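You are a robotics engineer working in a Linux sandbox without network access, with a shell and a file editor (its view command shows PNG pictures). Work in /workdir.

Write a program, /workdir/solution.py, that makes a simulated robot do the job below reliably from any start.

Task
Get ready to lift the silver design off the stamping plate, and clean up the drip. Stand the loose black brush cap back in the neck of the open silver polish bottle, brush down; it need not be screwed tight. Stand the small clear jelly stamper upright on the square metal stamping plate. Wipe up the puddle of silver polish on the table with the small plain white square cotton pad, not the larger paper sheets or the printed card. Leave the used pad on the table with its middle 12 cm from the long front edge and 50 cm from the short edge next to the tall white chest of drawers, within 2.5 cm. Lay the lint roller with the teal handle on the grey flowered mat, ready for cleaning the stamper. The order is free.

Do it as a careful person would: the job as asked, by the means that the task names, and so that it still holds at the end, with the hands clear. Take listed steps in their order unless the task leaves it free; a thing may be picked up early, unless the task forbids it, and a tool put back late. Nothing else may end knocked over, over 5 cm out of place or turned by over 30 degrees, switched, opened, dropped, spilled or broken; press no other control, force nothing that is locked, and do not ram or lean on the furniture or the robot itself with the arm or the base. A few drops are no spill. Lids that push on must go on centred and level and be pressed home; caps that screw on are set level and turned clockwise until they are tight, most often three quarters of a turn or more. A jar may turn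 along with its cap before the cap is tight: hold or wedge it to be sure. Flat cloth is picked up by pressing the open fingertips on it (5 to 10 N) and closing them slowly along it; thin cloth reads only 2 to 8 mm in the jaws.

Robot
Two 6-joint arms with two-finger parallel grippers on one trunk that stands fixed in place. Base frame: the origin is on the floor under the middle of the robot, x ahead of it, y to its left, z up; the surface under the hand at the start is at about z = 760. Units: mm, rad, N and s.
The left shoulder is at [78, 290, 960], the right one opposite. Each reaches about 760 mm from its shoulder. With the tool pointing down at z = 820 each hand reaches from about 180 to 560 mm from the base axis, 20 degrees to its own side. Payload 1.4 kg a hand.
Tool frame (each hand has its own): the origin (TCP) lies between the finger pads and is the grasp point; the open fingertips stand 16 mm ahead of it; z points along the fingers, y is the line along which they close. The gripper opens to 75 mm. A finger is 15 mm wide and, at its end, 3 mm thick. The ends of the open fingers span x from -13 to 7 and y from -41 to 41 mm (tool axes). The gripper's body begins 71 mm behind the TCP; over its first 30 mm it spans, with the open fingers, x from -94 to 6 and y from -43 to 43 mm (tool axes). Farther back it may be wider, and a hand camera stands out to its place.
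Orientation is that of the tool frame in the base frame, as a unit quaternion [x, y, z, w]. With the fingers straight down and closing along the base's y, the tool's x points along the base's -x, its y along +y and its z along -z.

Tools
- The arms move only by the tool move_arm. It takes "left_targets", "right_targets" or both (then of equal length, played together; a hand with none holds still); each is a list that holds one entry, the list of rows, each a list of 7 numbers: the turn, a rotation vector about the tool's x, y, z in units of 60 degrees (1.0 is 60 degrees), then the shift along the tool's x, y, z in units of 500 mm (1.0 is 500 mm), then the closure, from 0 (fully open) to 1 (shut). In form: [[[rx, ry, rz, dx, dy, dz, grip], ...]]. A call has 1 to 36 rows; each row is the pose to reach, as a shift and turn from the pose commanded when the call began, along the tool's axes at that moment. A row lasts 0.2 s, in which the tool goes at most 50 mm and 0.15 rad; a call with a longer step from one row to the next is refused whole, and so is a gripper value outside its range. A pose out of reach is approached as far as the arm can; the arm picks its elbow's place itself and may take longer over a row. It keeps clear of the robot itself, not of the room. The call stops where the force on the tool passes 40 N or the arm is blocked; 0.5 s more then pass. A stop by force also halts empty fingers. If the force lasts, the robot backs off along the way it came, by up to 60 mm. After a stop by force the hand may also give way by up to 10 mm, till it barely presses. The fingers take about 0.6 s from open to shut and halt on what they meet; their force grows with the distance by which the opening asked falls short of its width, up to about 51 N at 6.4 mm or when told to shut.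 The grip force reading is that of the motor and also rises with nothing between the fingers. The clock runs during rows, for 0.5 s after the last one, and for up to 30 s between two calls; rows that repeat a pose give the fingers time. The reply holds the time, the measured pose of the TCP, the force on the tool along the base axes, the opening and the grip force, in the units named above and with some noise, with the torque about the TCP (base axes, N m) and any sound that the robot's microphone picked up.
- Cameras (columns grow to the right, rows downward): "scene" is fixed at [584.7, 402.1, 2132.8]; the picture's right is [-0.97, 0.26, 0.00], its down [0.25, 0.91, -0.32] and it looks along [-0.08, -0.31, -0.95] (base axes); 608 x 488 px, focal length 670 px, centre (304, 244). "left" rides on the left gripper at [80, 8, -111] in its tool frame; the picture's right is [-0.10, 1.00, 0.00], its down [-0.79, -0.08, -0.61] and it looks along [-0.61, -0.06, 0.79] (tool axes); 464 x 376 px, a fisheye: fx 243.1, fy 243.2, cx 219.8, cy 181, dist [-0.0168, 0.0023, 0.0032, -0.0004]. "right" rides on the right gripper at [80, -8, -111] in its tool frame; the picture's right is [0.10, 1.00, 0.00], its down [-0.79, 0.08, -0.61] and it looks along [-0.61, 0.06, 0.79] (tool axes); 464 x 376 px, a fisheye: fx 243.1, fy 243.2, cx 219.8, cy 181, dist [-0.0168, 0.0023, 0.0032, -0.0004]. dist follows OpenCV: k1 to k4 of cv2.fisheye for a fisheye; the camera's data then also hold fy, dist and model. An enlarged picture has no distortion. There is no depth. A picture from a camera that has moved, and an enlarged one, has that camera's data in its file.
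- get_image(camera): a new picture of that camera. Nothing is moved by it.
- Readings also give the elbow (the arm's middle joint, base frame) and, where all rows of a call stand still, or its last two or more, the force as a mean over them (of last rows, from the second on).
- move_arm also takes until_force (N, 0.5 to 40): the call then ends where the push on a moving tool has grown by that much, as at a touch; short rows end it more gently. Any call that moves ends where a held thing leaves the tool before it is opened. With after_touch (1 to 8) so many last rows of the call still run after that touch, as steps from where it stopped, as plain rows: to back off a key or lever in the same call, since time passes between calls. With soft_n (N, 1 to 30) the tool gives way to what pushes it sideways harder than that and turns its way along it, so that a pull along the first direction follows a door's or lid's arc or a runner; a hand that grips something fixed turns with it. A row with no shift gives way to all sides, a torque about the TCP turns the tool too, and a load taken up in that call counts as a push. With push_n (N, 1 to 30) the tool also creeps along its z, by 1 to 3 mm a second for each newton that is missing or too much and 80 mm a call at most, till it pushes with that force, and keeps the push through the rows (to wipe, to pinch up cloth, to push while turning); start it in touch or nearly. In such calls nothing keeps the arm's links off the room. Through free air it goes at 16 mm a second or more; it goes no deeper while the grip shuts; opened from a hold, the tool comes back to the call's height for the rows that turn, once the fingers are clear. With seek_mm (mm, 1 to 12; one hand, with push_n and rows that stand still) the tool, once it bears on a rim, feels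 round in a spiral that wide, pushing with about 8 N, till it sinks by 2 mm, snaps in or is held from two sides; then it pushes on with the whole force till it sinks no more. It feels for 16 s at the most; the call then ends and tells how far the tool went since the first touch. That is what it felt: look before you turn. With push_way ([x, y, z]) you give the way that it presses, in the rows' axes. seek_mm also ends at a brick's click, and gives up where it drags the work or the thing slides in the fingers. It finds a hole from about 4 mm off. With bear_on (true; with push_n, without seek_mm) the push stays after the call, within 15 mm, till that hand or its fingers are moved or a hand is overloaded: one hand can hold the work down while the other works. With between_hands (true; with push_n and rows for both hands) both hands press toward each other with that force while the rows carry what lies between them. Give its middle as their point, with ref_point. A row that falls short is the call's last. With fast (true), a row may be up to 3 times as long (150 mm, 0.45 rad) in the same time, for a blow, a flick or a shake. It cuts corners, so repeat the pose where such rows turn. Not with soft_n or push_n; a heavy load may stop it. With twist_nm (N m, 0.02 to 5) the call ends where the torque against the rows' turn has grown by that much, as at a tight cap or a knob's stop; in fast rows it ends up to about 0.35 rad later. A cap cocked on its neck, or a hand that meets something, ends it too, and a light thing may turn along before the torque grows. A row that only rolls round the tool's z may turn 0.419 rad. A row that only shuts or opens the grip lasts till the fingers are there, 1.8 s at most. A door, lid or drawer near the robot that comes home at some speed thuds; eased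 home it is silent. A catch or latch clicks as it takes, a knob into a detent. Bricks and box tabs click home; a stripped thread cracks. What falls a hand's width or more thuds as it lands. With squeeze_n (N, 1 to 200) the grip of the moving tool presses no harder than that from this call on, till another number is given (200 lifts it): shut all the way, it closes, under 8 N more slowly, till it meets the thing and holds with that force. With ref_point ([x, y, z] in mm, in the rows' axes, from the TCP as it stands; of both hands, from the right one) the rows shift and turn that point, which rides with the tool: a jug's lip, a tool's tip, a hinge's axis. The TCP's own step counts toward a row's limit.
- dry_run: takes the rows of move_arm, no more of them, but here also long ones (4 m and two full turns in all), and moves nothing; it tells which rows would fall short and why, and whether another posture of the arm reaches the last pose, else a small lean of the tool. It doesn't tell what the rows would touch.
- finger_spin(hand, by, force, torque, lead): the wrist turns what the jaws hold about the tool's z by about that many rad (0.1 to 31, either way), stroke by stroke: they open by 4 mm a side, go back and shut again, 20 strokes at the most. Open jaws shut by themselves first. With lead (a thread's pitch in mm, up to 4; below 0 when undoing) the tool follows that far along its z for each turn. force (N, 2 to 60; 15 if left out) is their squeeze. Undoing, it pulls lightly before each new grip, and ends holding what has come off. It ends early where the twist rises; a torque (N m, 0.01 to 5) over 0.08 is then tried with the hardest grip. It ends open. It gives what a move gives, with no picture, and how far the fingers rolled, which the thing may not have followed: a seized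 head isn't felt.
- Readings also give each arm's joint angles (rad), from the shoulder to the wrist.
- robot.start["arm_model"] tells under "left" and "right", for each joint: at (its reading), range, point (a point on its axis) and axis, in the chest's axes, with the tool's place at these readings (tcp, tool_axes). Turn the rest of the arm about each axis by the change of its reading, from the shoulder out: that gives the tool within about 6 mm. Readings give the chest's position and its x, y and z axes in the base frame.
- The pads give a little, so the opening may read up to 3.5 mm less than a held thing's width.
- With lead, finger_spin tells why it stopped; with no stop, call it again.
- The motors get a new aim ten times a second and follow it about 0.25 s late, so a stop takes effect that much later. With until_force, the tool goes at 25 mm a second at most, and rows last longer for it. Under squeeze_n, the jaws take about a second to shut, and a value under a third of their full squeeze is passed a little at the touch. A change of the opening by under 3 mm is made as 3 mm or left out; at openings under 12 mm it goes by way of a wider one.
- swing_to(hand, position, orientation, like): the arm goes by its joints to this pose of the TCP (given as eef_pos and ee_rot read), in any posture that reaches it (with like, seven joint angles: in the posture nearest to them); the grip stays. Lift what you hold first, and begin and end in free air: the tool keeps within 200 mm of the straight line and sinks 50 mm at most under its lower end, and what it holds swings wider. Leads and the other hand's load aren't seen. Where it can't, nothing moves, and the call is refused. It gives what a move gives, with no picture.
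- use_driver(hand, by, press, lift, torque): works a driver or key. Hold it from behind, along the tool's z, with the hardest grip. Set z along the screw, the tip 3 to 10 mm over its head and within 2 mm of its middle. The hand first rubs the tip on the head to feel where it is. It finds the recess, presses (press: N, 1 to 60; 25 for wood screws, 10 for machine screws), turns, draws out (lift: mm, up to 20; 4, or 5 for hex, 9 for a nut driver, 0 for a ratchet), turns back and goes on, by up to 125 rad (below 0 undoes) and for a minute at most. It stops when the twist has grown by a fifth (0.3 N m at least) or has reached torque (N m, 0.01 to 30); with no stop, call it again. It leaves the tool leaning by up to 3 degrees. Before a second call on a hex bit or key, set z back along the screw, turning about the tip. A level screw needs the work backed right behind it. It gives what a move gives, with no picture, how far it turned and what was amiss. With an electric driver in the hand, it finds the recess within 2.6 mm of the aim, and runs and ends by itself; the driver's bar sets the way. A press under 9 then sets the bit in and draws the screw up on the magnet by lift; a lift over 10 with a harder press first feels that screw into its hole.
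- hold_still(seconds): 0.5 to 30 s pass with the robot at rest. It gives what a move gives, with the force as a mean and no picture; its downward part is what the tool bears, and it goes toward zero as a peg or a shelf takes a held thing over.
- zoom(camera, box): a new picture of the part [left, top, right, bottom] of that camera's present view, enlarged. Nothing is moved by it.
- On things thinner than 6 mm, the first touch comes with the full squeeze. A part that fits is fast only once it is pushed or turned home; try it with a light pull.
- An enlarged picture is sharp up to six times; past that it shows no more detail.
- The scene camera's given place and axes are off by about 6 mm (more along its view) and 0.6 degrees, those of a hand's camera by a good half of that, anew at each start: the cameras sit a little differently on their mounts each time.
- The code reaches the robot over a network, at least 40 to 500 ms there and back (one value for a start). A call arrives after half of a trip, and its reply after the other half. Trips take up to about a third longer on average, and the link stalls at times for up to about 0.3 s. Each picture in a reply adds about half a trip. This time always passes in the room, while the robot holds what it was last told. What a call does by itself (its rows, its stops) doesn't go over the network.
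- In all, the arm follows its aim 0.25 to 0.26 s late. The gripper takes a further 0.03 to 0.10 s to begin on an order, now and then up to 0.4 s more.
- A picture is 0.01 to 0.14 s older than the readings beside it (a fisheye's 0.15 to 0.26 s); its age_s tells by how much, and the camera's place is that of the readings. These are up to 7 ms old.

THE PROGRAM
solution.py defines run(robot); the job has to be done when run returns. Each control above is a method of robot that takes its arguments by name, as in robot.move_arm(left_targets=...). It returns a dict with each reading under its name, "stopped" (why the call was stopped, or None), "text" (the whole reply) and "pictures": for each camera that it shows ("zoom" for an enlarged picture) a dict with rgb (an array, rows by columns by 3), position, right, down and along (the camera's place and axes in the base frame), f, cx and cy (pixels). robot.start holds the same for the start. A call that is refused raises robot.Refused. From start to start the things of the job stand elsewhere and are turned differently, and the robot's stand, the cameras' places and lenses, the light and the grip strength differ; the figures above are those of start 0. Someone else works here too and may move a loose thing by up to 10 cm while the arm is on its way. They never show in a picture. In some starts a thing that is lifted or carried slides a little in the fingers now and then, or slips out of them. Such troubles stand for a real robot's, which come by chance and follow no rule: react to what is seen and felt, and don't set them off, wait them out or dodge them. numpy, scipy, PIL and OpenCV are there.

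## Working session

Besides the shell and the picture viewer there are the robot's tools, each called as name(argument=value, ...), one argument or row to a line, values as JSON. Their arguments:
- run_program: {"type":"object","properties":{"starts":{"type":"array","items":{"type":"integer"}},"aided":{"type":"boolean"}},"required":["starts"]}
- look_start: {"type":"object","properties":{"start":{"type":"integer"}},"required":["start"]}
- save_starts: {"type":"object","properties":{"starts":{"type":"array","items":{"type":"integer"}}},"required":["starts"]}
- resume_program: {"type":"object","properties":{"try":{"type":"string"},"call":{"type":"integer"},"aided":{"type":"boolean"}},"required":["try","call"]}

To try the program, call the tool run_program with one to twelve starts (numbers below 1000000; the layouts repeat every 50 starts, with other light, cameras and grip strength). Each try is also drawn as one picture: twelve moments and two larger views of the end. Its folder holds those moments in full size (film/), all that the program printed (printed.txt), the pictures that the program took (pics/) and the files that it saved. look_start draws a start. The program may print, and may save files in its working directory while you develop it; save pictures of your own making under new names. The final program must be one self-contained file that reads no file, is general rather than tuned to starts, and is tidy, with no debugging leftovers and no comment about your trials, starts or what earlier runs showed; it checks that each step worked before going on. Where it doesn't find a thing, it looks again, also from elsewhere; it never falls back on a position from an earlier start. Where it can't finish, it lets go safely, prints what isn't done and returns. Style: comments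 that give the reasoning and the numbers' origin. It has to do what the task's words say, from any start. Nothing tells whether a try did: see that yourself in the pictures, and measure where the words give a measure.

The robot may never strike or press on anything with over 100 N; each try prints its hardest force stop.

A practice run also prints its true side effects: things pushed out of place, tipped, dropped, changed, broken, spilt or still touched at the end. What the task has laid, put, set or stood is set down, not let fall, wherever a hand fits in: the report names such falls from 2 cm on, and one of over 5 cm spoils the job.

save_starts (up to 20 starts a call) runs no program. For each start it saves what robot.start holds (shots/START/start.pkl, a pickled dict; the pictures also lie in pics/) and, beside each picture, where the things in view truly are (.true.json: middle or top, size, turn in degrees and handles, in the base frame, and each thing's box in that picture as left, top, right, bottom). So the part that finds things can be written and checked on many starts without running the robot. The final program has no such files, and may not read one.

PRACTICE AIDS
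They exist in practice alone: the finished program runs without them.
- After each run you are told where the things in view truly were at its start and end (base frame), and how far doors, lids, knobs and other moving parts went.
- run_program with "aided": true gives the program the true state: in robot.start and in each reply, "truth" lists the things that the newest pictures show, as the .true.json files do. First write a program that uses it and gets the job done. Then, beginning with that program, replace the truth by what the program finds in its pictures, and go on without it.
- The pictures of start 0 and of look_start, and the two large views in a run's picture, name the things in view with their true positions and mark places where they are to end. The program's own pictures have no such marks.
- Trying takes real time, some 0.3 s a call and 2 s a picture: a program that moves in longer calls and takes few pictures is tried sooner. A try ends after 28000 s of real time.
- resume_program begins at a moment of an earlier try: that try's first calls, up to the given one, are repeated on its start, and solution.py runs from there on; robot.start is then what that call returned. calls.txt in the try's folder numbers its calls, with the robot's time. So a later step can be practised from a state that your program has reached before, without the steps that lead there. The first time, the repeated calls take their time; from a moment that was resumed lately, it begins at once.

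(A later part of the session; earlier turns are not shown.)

```bash
cd /workdir; cat src/e_things.py src/f_survey.py
```

```text
# ---------------------------------------------------------------- the things' shapes

def lifted(x, z):
    return np.stack([x[..., 0], x[..., 1], z + 0 * x[..., 0]], -1)


class Shape:
    """A kind of thing, known by its outline. Its place is x, y and, unless it is round, a heading.

    The least scores lie between those of the real thing and of the best look-alike on this table.
    """

    headings = ()

    def __init__(self, name, least, least_close):
        self.name, self.least, self.least_close = name, least, least_close

    def blocks(self, x):
        return []

    def fit(self, view, x, reach, edges=None):
        """The place within reach mm of x that fits a view best, and its score."""
        size = np.linalg.norm(lifted(x, MAT_Z) - view.C) / view.f[0]  # mm a pixel
        scale = np.array([1, 1, 1 / self.radius])[:len(x)]
        coarse = max(0.8, reach / 8)
        for blur, step, halvings in ((max(coarse / size, 1.2), coarse, 0), (1.3, coarse / 2, 2)):
            seen = edges or Edges(view, blur)
            x, score = search(lambda x: seen.score(self.lines(x, view.C)), x,
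                              np.minimum(reach, [99, 99, 6 * step][:len(x)]) * scale, step * scale, halvings)
            reach = 2 * step
        return x, score

    def find(self, plan, count=8):
        """The likeliest places in a plan, with their scores, the best first."""
        maps, cue = np.array(self.scans(plan)), self.cue(plan)
        scores, found = maps.max(0) + cue, []
        for _ in range(count):
            row, column = k = np.unravel_index(scores.argmax(), scores.shape)
            cv2.circle(scores, (int(column), int(row)), int(6 / plan.step), -9.0, -1)
            start = np.append(plan.points[k][:2], self.headings[maps[:, row, column].argmax():][:1])
            x, score = self.fit(plan.view, start, 0.8, plan)
            found.append((x, self.judge(plan, x, score + cue[k])))
        return sorted(found, key=lambda f: -f[1])

    def scans(self, plan):
        return [plan.scan(self.lines(np.array([0, 0, angle]), 1e4 * UP)) for angle in self.headings]

    def cue(self, plan):
        """A map of what speaks against a place apart from its outline; 0 where nothing does."""
        return np.zeros_like(plan.relief)

    def judge(self, plan, x, score):
        return score


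class Upright(Shape):
    """A round thing that stands; its rings are (radius, z)."""

    def __init__(self, name, least, least_close, rings, tiers):
        super().__init__(name, least, least_close)
        self.rings, self.tiers = rings, tiers
        self.radius = max(radius for radius, _ in rings)

    def blocks(self, x):
        return [block(x, radius, top) for radius, top in self.tiers]

    def lines(self, x, eye):
        return [arc(lifted(x, z), UP, radius, eye) for radius, z in self.rings]

    def scans(self, plan):
        return [np.mean([plan.scan([ring]) for ring in self.lines(np.zeros(2), np.array([1.0, 0, 1e4]))], 0)]


class Stamper(Upright):
    def cue(self, plan):
        """Its rings are faint, but its head is milky: nothing in it is as dark as the bare mat."""
        darkest = cv2.erode(plan.blurred(plan.relief, 1.0), disc(10 / plan.step))
        return plan.overhead(np.clip(darkest, 0, 0.2), 812.0) - 0.2


class Square(Shape):
    headings = np.radians(np.arange(0, 90, 3.0))

    def __init__(self, name, least, least_close, side, z):
        super().__init__(name, least, least_close)
        self.radius, self.z = side / 2, z

    def lines(self, x, eye):
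        out = [heading(x[..., 2] + k * np.pi / 2)[..., None, :] * self.radius for k in range(5)]
        middle = lifted(x, self.z)[..., None, :]
        return [middle + out[k] + np.linspace(-0.9, 0.9, 21)[:, None] * out[k + 1] for k in range(4)]


class Plate(Square):
    def cue(self, plan):
        """A sheet's corner has two of its sides, but is plain; the plate is etched all over."""
        detail = np.abs(plan.blurred(plan.relief, 0.4) - plan.blurred(plan.relief, 1.0))
        busy = np.minimum(plan.blurred(np.minimum(detail, 0.04), 3) / 0.02, 1)
        return 0.8 * (plan.blurred(busy, 12) - 1)


CAP_RADIUS, CAP_LENGTH, BRUSH_END = 8.15, 32.0, 61.0  # the last counts from the cap's top


def cap_lines(top, axis, eye):
    """The outline of the cap and its stem; axis points from its top to the brush."""
    mouth = top + CAP_LENGTH * axis
    return [*flanks(top, mouth, CAP_RADIUS, eye, 17), arc(top + 0.8 * axis, axis, 8.0, eye, 1.2, 5.08, 11),
            arc(mouth, axis, CAP_RADIUS, eye, -1.3, 1.3, 11), *flanks(mouth + 3 * axis, mouth + 16 * axis, 2.0, eye, 6)]


class LyingCap(Shape):
    """Its place is that of the middle of its body, which is black and has no pattern."""

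    headings = np.radians(np.arange(0, 360, 6.0))
    radius, z = CAP_LENGTH / 2, MAT_Z + 9

    def lines(self, x, eye):
        axis = heading(x[..., 2])
        return cap_lines(lifted(x, self.z) - self.radius * axis, axis, eye)

    def blocks(self, x):
        return [block(x, 0, self.z + CAP_RADIUS, (self.radius, CAP_RADIUS))]

    def cue(self, plan):
        dark = plan.blurred(plan.relief < -0.35, 4)
        return plan.overhead(np.minimum(dark, 0.6), self.z) - 0.6

    def judge(self, plan, x, score):
        along = plan.along(grid(lifted(x, self.z + 3), (13, 6), 1.0, x[2]).transpose(1, 0, 2))
        return score + along.mean() + 2 * np.minimum(along, 0).mean()  # its shading runs lengthwise


class Roller(Shape):
    """Its heading points from the handle to the roll; its place is where the two meet."""

    radius, z = 106.5, TABLE_Z + 23
    ROLL_RADIUS, ROLL_END = 23.0, 103.0
    HANDLE = ((-104, 7.0), (-88, 11.0), (-60, 10.4), (-14, 7.6))  # place along it, radius

    def lines(self, x, eye):
        middle, axis = lifted(x, self.z), heading(x[..., 2])
        side = unit(np.cross(axis, eye - middle))[..., None, :]
        places = np.linspace(-104, -14, 25)[:, None]
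        spine = middle[..., None, :] + places * axis[..., None, :]
        radii = np.interp(places, *zip(*self.HANDLE))
        ends = [middle + s * axis for s in (2.0, self.ROLL_END)]
        return [spine + radii * side, spine - radii * side, arc(middle - 106 * axis, axis, 5.5, eye, 1.6, 4.7, 5),
                *flanks(*ends, self.ROLL_RADIUS, eye, 13),
                *(arc(end, axis, self.ROLL_RADIUS, eye, -1.3, 1.3, 15) for end in ends)]

    def blocks(self, x):
        return [block(x, 0, self.z + 23, (56, self.ROLL_RADIUS), 50), block(x, 0, self.z + 11, (53, 11), -53)]

    def find(self, plan, count=8):
        """Tries each long teal patch as the handle, either way round."""
        hue, saturation, _ = cv2.split(cv2.cvtColor(cv2.GaussianBlur(plan.view.rgb, (0, 0), 1), cv2.COLOR_RGB2HSV))
        teal = plan.overhead(np.uint8((np.abs(hue - 94.0) < 14) & (saturation > 75)), self.z)
        labels, count = ndimage.label(broad(teal, 3 / plan.step))
        found = []
        for label in range(1, count + 1):
            xy = plan.points[labels == label][:, :2]
            _, spread, (along, _) = np.linalg.svd(xy - xy.mean(0), full_matrices=False)
            length, width = np.sqrt(12 / len(xy)) * spread
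            if 70 < length < 135 and 12 < width < 32:
                for axis in (along, -along):
                    start = xy.mean(0) + axis * ((xy - xy.mean(0)) @ axis).min() + self.radius * axis
                    found.append(self.fit(plan.view, np.append(start, np.arctan2(axis[1], axis[0])), 8))
        return sorted(found, key=lambda f: -f[1])


NECK_Z, SEATED_Z = 808.5, 834.2  # the bottle's rim, and the top of the cap in its place
BODY = [(12.75, 787), (13.75, 762.25)]
BOTTLE = Upright("the open bottle", 0.42, 0.3, [(4.125, NECK_Z), (5.625, NECK_Z)] + BODY, [(14, 795), (7, NECK_Z)])
CAPPED = Upright("the capped bottle", 0.42, 0.3, [(8.0, SEATED_Z - 0.8)] + BODY, [(14, 795), (8.2, SEATED_Z)])
STAMPER = Stamper("the stamper", 0.27, 0.2, [(14.9, 761.5), (16.7, 799.5), (16.6, 804.25), (13.1, 816)], [(17, 819)])
NAIL_STAND = Upright("a nail stand", 0.42, 0.3, [(15.85, 762), (11.25, 762)], [(17, 796)])
PLATE = Plate("the plate", 0.3, 0.3, 59.4, MAT_Z + 1)
PAD = Square("the cotton pad", 0.7, 0.3, 55, TABLE_Z + 2)
CAP = LyingCap("the brush cap", 0.55, 0.25)
ROLLER = Roller("the lint roller", 0.55, 0.25)


# ---------------------------------------------------------------- the table as a whole

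class Survey:
    """What the scene camera shows while the arms are parked."""

    def __init__(self, mat, bottle):
        self.mat = mat
        mat.refresh()
        self.half = np.abs(mat.outline() - mat.centre).max(0)[:2]
        self.near = Plan(mat.views, mat.centre, self.half, 0.4, 25)
        middle, half = at_height(mat.centre + [-130, 40, 0], TABLE_Z), (320, 500)
        self.wide = Plan(mat.scene.cover(corners(middle, half), 0.9), middle, half, 1.0)
        self.places, self.bottle = {}, bottle
        for shape in (BOTTLE, CAPPED, PLATE, CAP, STAMPER):
            self.seek(shape, self.near)
        for shape in (ROLLER, PAD):
            self.seek(shape, self.wide)
        known = [x[:2] for x in (self[BOTTLE], self[CAPPED], self[STAMPER]) if x is not None]
        self.stands = [x for x, score in NAIL_STAND.find(self.near) if score > NAIL_STAND.least
                       and all(np.linalg.norm(x - other) > 20 for other in known)]
        self.clutter = self._clutter()

    def __getitem__(self, shape):
        return self.places.get(shape)

    def seek(self, shape, plan):
        """Notes the place at which a plan shows a thing, if it does."""
        for x, score in shape.find(plan, 12):
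            if score > shape.least and self._credible(shape, x, score, plan):
                self.places[shape] = x
                return

    def _credible(self, shape, x, score, plan):
        if shape is CAPPED:  # the other bottles have caps, too
            return self[BOTTLE] is None and self.bottle is not None and np.linalg.norm(x - self.bottle) < 110
        if shape is STAMPER:  # other things' rings are like its own
            return all(rival.fit(plan.view, x, 6, plan)[1] < max(0.5, 1.3 * score) for rival in (NAIL_STAND, BOTTLE, CAPPED))
        if shape is CAP:
            return self[CAPPED] is None
        if shape is PLATE:  # a corner of the mat has two of its sides
            return self.on_mat(lifted(x, MAT_Z), 36)
        return shape is not PAD or not self.on_mat(lifted(x, MAT_Z), 0)  # the sheets lie on the mat

    def on_mat(self, points, margin):
        return (np.abs(self.mat.local(points)) < MAT_HALF - margin).all(-1)

    def around(self):
        """A sharp plan that also takes in the table round the mat."""
        return Plan(self.mat.scene.cover(self.mat.outline(125), 0.4), self.mat.centre, self.half + 125, 0.4)

    def obstacles(self, without=None):
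        things = [(shape, x) for shape, x in self.places.items() if shape is not without]
        return [b for shape, x in things + [(NAIL_STAND, x) for x in self.stands] for b in shape.blocks(x)] + self.clutter

    def _clutter(self):
        """Whatever has sharp edges beside and behind the mat, taken as tall as it might be for its width."""
        plan = self.wide
        shade = np.log(plan.view.rgb + 12.0)
        sharp = np.linalg.norm(plan.blurred(shade, 0.9) - plan.blurred(shade, 2.5), axis=2) > 0.04
        sharp &= ndimage.minimum_filter(plan.seen, 15) & ~self.on_mat(plan.points, -9)
        sharp &= self.mat.local(plan.points)[..., 0] > -MAT_HALF[0] - 10
        for shape, x in self.places.items():
            for distance, _ in shape.blocks(x):
                sharp &= distance(plan.points) > 20
        found = []
        for gap, width, height in ((3, 4, 15), (8, 22, 72), (3, 58, 180)):  # pens, polish bottles, jars
            mask = ndimage.binary_fill_holes(cv2.morphologyEx(np.uint8(broad(sharp, 1)), cv2.MORPH_CLOSE, disc(gap)))
            mask &= ~self.on_mat(plan.points, -9)
            found.append((plan.distance_to(broad(mask, width / 2)), TABLE_Z + height))
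        return found

    def bare_mat(self):
        """A function that tells how far points lie inside the part of the mat on which nothing is."""
        plan = self.near
        shade, mat = np.log(grey(plan.view.rgb) + 12), self.on_mat(plan.points, 0) & plan.seen
        pale = np.maximum(plan.relief, shade - np.percentile(shade[mat], 30) - 0.25)
        taken = broad(plan.blurred(pale, 1.0) > 0.3, 14 / plan.step) | ~mat  # sheets and cards
        things = self.obstacles(ROLLER)
        if self[PLATE] is not None:
            things.append(block(self[PLATE], 0, MAT_Z, (30, 30)))
        for distance, _ in things:
            taken |= distance(plan.points) < 1
        inside = plan.distance_to(taken)
        return lambda points: inside(points) * self.on_mat(points, 0)

    def puddles(self):
        """The patches of polish on the bare table, as their points, the largest first.

        Silver is hardly darker than the table, but bluer by about 8 per cent, also in a shadow.
        """
        plan = self.wide
        shade = np.log(plan.view.rgb + 12.0)
        tint = plan.blurred(shade[..., 2] - shade[..., 0], 1.5)
        tint -= cv2.resize(ndimage.median_filter(tint[::5, ::5], 19), tuple(plan.view.size))
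        before_mat = -MAT_HALF[0] - self.mat.local(plan.points)[..., 0]
        bare = ndimage.minimum_filter(plan.seen, 15) & (before_mat > 10) & (before_mat < 215)  # within the table
        things = self.obstacles() + ([] if self[PAD] is None else [block(self[PAD], 0, TABLE_Z, (27, 27))])
        for distance, _ in things:
            bare &= distance(plan.points) > 5
        labels, _ = ndimage.label(broad((tint > 0.035) & bare, 2))
        found = []
        for label, box in enumerate(ndimage.find_objects(labels), 1):
            around = tuple(slice(max(side.start - 8, 0), side.stop + 8) for side in box)
            patch = labels[around] == label
            plain = np.abs(plan.relief[around][cv2.dilate(np.uint8(patch), disc(7)) > 0]) < 0.4
            if patch.sum() > 40 and max(patch.shape) < 120 and plain.mean() > 0.95 and tint[around][patch].max() < 0.2:
                found.append(plan.points[around][patch])
        return sorted(found, key=len, reverse=True)


def table_edge(views, start, out, half):
    """A point of the table's edge and its outward direction, or None.

    It is sought along rays from start outward, up to half to either side. The wooden floor beyond
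    the edge is far redder than the table; a shadow's edge makes no such step.
    """
    side, offsets, reach = np.cross(UP, out), np.arange(-half, half + 1, 3.0), np.arange(320.0)
    rgb = mosaic(views, start + offsets[:, None, None] * side + reach[:, None] * out)
    shade = np.log(rgb + 12)
    step = ndimage.gaussian_filter(shade[..., 0] - shade[..., 2], (0.7, 3), order=(0, 1))
    step *= ndimage.minimum_filter1d(rgb.max(2), 17, axis=1) > 0
    first = (step > 0.015).argmax(1)
    k, rise = peak(np.where(np.abs(reach - first[:, None] - 5) <= 8, step, 0))
    offsets, k = offsets[rise > 0.02], k[rise > 0.02]
    if len(k) < 10:
        return None
    fit = least_squares(lambda v: v[0] + v[1] * offsets - k, [np.median(k), 0], loss="cauchy", f_scale=2, x_scale=[1, 0.01])
    good = np.abs(fit.fun) < 3
    if good.sum() < max(10, 0.6 * len(k)) or abs(fit.x[1]) > 0.2:
        return None
    middle = offsets[good].mean()
    return start + middle * side + (fit.x[0] + fit.x[1] * middle) * out, unit(out - fit.x[1] * side)
```

```bash
cd /workdir; cat src/g_errand.py
```

```text
# ---------------------------------------------------------------- moving a thing

def frame(x):
    """The origin (on the floor) and axes of a thing at a place."""
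    return lifted(x, 0.0), turn(2, x[..., 2] if x.shape[-1] > 2 else 0 * x[..., 0])


def compose(outer, inner):
    return outer[0] + (outer[1] @ inner[0][..., None])[..., 0], outer[1] @ inner[1]


def pick_out(arrays, index):
    return tuple(a[index] for a in arrays)


def sight(arm, shape, x, reach):
    """A thing's place as the hand camera shows it, within reach mm of x."""
    points = np.concatenate(shape.lines(x, arm.camera().C))
    view = arm.enlarged(points, 10 + 2 * reach) if shape.radius < 20 else arm.picture()
    x, score = shape.fit(view, x, reach)
    if score < shape.least_close:
        raise Trouble(f"{shape.name} is not where it was")
    return x


class Errand:
    """Takes a thing from its place to a goal, with the arm and the grip that suit both ends.

    A grip is a pose of the tool in the thing's own frame, a goal is a place for that frame; grips()
    and goals() give many of each, with their costs. BALLS is the thing's shape in its frame.
    """

    PLUMB = 10.0  # the last part of the way down, which has to be vertical

    def __init__(self, arms, survey):
        self.survey, self.x = survey, survey[self.SHAPE]
        self.obstacles = survey.obstacles(without=self.SHAPE)
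        self.targets, self.holding = self.goals(), False
        options = []
        for arm in arms:
            *grips, cost = self.grips(arm)
            picks = compose(frame(self.x), grips)
            cost = cost + stretch(arm, *picks)
            ok = np.isfinite(cost)
            cost[ok] += crowding(arm, *pick_out(picks, ok), self.OPENING, self.obstacles)
            best = np.argsort(cost)[:min(np.isfinite(cost).sum(), 120)]
            options.append((*self.pair(arm, pick_out(grips, best), cost[best], frame(self.x)), arm))
        self.cost, self.grip, self.goal, self.arm = min(options, key=lambda option: option[0])
        if not np.isfinite(self.cost):
            raise Trouble(f"neither arm can take {self.SHAPE.name} to its place")

    def pair(self, arm, grips, cost, start):
        """The cheapest grip and goal, after their cost. Less turning of the joints is better."""
        *goals, extra = self.targets
        if not len(cost) or not len(extra):
            return np.inf, None, None
        i, j = combinations(np.arange(len(cost)), np.arange(len(extra)))
        places = compose(pick_out(goals, j), pick_out(grips, i))
        way = arm.solve(*places)[0] - arm.solve(*compose(start, grips))[0][i]
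        cost = cost[i] + extra[j] + stretch(arm, *places, self.PLUMB) + 0.06 * (way ** 2).sum(-1)
        total, k = cheapest(cost, lambda k: crowding(arm, *pick_out(places, k), self.OPENING, self.obstacles, self.PLUMB))
        return total, pick_out(grips, i[k]), pick_out(goals, j[k])

    def run(self):
        self.base = frame(self.x)  # the frame over which the hand is
        self.take()
        self.carry()
        self.deliver()

    def over(self, height):
        p, R = compose(self.base, self.grip)
        return raised(self.arm, p, height), R

    def take(self):
        arm = self.arm
        arm.swing([arm.aside(300, 400, 0.5), arm.solve(*self.over(130))[0], arm.solve(*self.over(70))[0]],
                  opening=self.OPENING)
        arm.locate()
        for height, within, reach in ((30, 3, 12), (10, 1.5, 4), (0, 1, 2)):
            self.x = sight(arm, self.SHAPE, self.x, reach)
            self.base = frame(self.x)
            miss = arm.settle(*self.over(height), within)
        if miss > 4:
            raise Trouble(f"the hand does not get to {self.SHAPE.name}")
        self.holding, self.taken = True, self.grip
        arm.jaws(0, squeeze_n=self.SQUEEZE)
        self.check_hold()

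    def check_hold(self):
        if not self.WIDTH[0] < self.arm.width() < self.WIDTH[1]:
            raise Trouble(f"{self.SHAPE.name} is not in the fingers as it should be")

    def outline(self, eye):
        return self.SHAPE.lines(0 * self.x, eye)

    def look_at_grip(self, *others):
        """Follows a slide or turn between the pads. Returns the picture, which also shows others."""
        self.check_hold()
        arm, (p, R) = self.arm, self.taken
        lines = [(line - p) @ R for line in self.outline(p + R @ arm.mount[0])]
        here, axes = arm.pose()
        points = np.concatenate([here + np.concatenate(lines) @ axes.T, *others])
        view = arm.enlarged(points, 22) if np.ptp(arm.camera().pixels(points), axis=0).max() < 200 else arm.picture()

        def score(v):  # along the line of sight the picture says little, so no slide is preferred
            moved = [line @ turn(1, -v[:, 3]) + v[:, None, :3] for line in lines]
            return edges.score(moved) - 0.02 * np.log1p((v / [1.5, 0.7, 1.5, 0.04]) ** 2).sum(-1)

        slip = np.zeros(4)
        for blur, reach, step, halvings in ((0.7, [9, 0, 9, 0.45], [1, 1, 1, 0.03], 0),
                                            (0.25, [1.5, 0.5, 1.5, 0.03], [0.5, 0.5, 0.5, 0.015], 2)):
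            edges = Edges(view.placed(*arm.mount), max(1.2, blur * view.f[0] / 140))  # blur is in mm
            slip, quality = search(score, slip, reach, step, halvings)
        if quality > self.SHAPE.least_close:
            R = R @ turn(1, -slip[3])
            self.grip = p - R @ slip[:3], R
        return view

    def travel(self, base):
        """Carries the thing to over another frame, as low as is clear, so that a slip does no harm."""
        arm, (p, R) = self.arm, self.grip
        load = np.column_stack([(self.BALLS[:, :3] - p) @ R, self.BALLS[:, 3]])
        balls = np.vstack([hand_shape(arm, self.WIDTH[1]), load])
        ends = [compose(b, self.grip) for b in (self.base, base)]
        for height in (18, 25, 33, 42, 52, 65, 80, 100, 130):
            q = [arm.solve(raised(arm, p, height), R)[0] for p, R in ends]
            if clearance(balls, *arm.true_pose(np.linspace(*q, 40)), self.obstacles + [TABLE]).min() > 11:
                break
        arm.shift(*self.over(10))
        arm.shift(*self.over(height))
        self.check_hold()
        self.base = base
        arm.swing(q[1:], step=25)
        arm.locate()

    def carry(self):
        for _ in range(3):
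            self.travel((self.goal[0] + (self.PLUMB - 10) * UP, self.goal[1]))
            before = self.grip
            self.look_at_grip()
            if np.linalg.norm(rotvec(before[1].T @ self.grip[1])) < 0.1:
                return
            cost, _, goal = self.pair(self.arm, [a[None] for a in self.grip], np.zeros(1), self.base)
            if not np.isfinite(cost):
                break
            self.goal = goal
        raise Trouble(f"{self.SHAPE.name} has turned in the fingers")

    def deliver(self):
        self.set_down()

    def set_down(self):
        """Lowers the thing till it is aimed 1.5 mm into what it stands on; the soft arm takes that up."""
        self.arm.settle(*self.over(10), 2)
        self.look_at_grip()
        self.arm.settle(*self.over(3), 1.5, 2)
        self.arm.settle(*self.over(-1.5), 2, 2)
        self.let_go()

    def let_go(self):
        self.arm.jaws(self.OPENING)
        self.holding = False

    def release(self):
        """Puts back what is still in the fingers."""
        if self.holding:
            with contextlib.suppress(Trouble):
                self.travel(frame(self.x))
                self.set_down()
        self.let_go()


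def rod(places, radii, z):
    return np.array([(s, 0, z, r) for s, r in np.broadcast(places, radii)], float)


class StamperErrand(Errand):
    SHAPE, OPENING, SQUEEZE, WIDTH = STAMPER, 50.0, 20, (25, 37)
    BALLS = np.array([(0, 0, z, 18) for z in (775, 789, 803)], float)

    def grips(self, arm):
        """By its widest part, which is above its middle, so that it hangs upright."""
        azimuth, lean = combinations(np.radians(np.arange(0, 360, 7.5)), np.radians(np.arange(-50, 61, 5.0)))
        return np.tile(801 * UP, (len(lean), 1)), leaning(azimuth, lean), lean ** 2

    def goals(self):
        yaw = np.radians(np.arange(0, 360, 7.5))
        return np.tile(at_height(self.survey[PLATE], PLATE.z - MAT_Z), (len(yaw), 1)), turn(2, yaw), 0 * yaw

    def deliver(self):
        plate = sight(self.arm, PLATE, self.survey[PLATE], 6)
        self.base = at_height(plate, self.base[0][2]), self.base[1]
        self.set_down()


class RollerErrand(Errand):
    SHAPE, OPENING, SQUEEZE, WIDTH = ROLLER, 44.0, 40, (10, 26)
    BALLS = np.vstack([rod(np.arange(-96, 0, 12), 11, ROLLER.z), rod(np.arange(10, 97, 12), 23, ROLLER.z)])

    def grips(self, arm):
        """By the handle, near to the roll, which is the heavy end, but clear of it."""
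        way, place, pitch = combinations([1.0, -1.0], np.arange(-28.0, -71, -14), np.radians(np.arange(55, 136, 5.0)))
        R = turn(2, np.arccos(way)) @ grasp_axes(heading(0.0), -UP, pitch, 0 * pitch)
        p = place[:, None] * heading(0.0) + ROLLER.z * UP
        hand, (roll, handle) = hand_shape(arm, self.WIDTH[0]), ROLLER.blocks(np.zeros(3))
        gap = np.minimum(clearance(hand, p, R, [roll]), clearance(hand[hand[:, 2] < -50], p, R, [handle]))
        return p, R, np.where(gap > 6, (place / 70) ** 2 + (pitch - 1.6) ** 2, np.inf)

    def goals(self):
        """Places with the roll on the bare mat, the roomier the better.

        The handle is held off the ground by the roll, so at need it may jut over a sheet or the edge.
        """
        mat = self.survey.mat
        x, y, yaw = combinations(*(np.arange(-h, h, 8.0) for h in MAT_HALF), np.radians(np.arange(0, 360, 7.5)))
        origin = at_height(mat.centre, MAT_Z - TABLE_Z) + np.stack([x, y, 0 * x], -1) @ turn(2, mat.yaw).T
        points = origin[:, None] + self.BALLS[:, :1] * heading(yaw)[:, None]
        room = self.survey.bare_mat()(points) - self.BALLS[:, 3]
        ok = (room[:, self.BALLS[:, 0] > 0].min(1) > 7) & self.survey.on_mat(points, -15).all(1)
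        ok[ok] = clearance(self.BALLS, origin[ok], turn(2, yaw[ok]), self.obstacles) > 8
        return origin[ok], turn(2, yaw[ok]), 4 * np.exp(-np.maximum(room[ok].min(1), -3) / 10)


class CapErrand(Errand):
    SHAPE, OPENING, SQUEEZE, WIDTH, PLUMB = CAP, 28.0, 20, (12, 19), 46.0
    BALLS = np.vstack([rod([-10, 0, 10], 9, CAP.z), rod(np.arange(18, 44, 5), 3, CAP.z)])
    TOP = np.array([-CAP.radius, 0, CAP.z])

    def grips(self, arm):
        """Slantwise from behind its top, so that the same grip can also hold it upright.

        The fingertips' corner comes 24 mm from the cap's mouth and 2.5 mm over the mat.
        """
        pitch, roll = combinations(np.radians(np.arange(40, 61, 2.0)), np.radians(np.arange(-20, 21, 2.5)))
        R = grasp_axes(heading(0.0), -UP, pitch, roll)
        inward = np.cos(pitch)[:, None] * R[..., 0] + np.sin(pitch)[:, None] * R[..., 2]
        drop = (6.5 - 11 * np.abs(np.sin(roll))) / np.cos(roll)
        p = self.TOP + [CAP_LENGTH - 24, 0, 0] + drop[:, None] * inward - R @ FINGER[3]
        return p, R, (roll / 0.35) ** 2 + ((pitch - 0.95) / 0.5) ** 2

    def goals(self):
        yaw = np.radians(np.arange(0, 360, 3.0))
        Q = turn(2, yaw) @ turn(1, np.pi / 2)
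        return at_height(self.survey[BOTTLE], SEATED_Z) - Q @ self.TOP, Q, 0 * yaw

    def outline(self, eye):
        return super().outline(eye)[:4]  # upright, the cap hides its stem from the camera

    def point(self, s):
        """In tool axes, the point of the cap's axis that is s from its top."""
        return (self.TOP + [s, 0, 0] - self.grip[0]) @ self.grip[1]

    def where(self, s):
        p, R = self.arm.pose()
        return p + R @ self.point(s)

    def look(self, reach):
        """Sees the cap and the bottle in one picture, so that the camera's own errors drop out."""
        self.arm.locate()
        view = self.look_at_grip(np.concatenate(BOTTLE.lines(self.bottle, self.arm.camera().C)))
        if reach:
            self.bottle, score = BOTTLE.fit(view, self.bottle, reach)
            if score < BOTTLE.least_close:
                raise Trouble("the open bottle is not where it was")

    def steer(self, s, target):
        """Moves a point of the cap's axis to a target, and the axis to the vertical."""
        R = self.arm.pose()[1]
        tilt = np.cross(R @ (self.point(1) - self.point(0)), -UP)
        R = spin(tilt) @ R if np.linalg.norm(tilt) > 0.02 else R
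        self.arm.shift(target - R @ self.point(s), R, step=6)

    def feed(self, s, depth):
        """Lowers the brush's end, or the cap's mouth, past the rim. Either has about 1.4 mm of play.

        Where it comes to rest on the rim, it is tried a little nearer and farther, since the
        camera tells that worst.
        """
        away = unit((at_height(self.bottle, 0) - self.arm.camera().C) * [1, 1, 0])
        for nudge in (0, 1, -1, 2, -2):
            for _ in range(7):
                self.steer(s, at_height(self.bottle, NECK_Z + 4) + nudge * away)
                self.look(0)
                miss = self.where(s) - at_height(self.bottle, NECK_Z + 4) - nudge * away
                if np.linalg.norm(miss / [0.6, 0.6, 2.0]) < 1:
                    break
            for z in (NECK_Z - 1, NECK_Z - depth):
                self.steer(s, at_height(self.bottle, z) + nudge * away)
                self.look(0)
            if self.where(s)[2] < NECK_Z - 3:
                return np.linalg.norm(self.where(s)[:2] - self.bottle) < 4
        return False

    def deliver(self):
        self.bottle = self.survey[BOTTLE]
        self.look(6)
        self.steer(BRUSH_END, at_height(self.bottle, NECK_Z + 10))
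        self.look(2)
        if not self.feed(BRUSH_END, 7):
            raise Trouble("the brush does not find the bottle's neck")
        self.holding = False  # from here on the neck holds the cap, if the hand has to let go
        self.steer(BRUSH_END, at_height(self.bottle, NECK_Z - 16))
        self.look(0)
        self.feed(CAP_LENGTH, 7.5)
        self.let_go()
```

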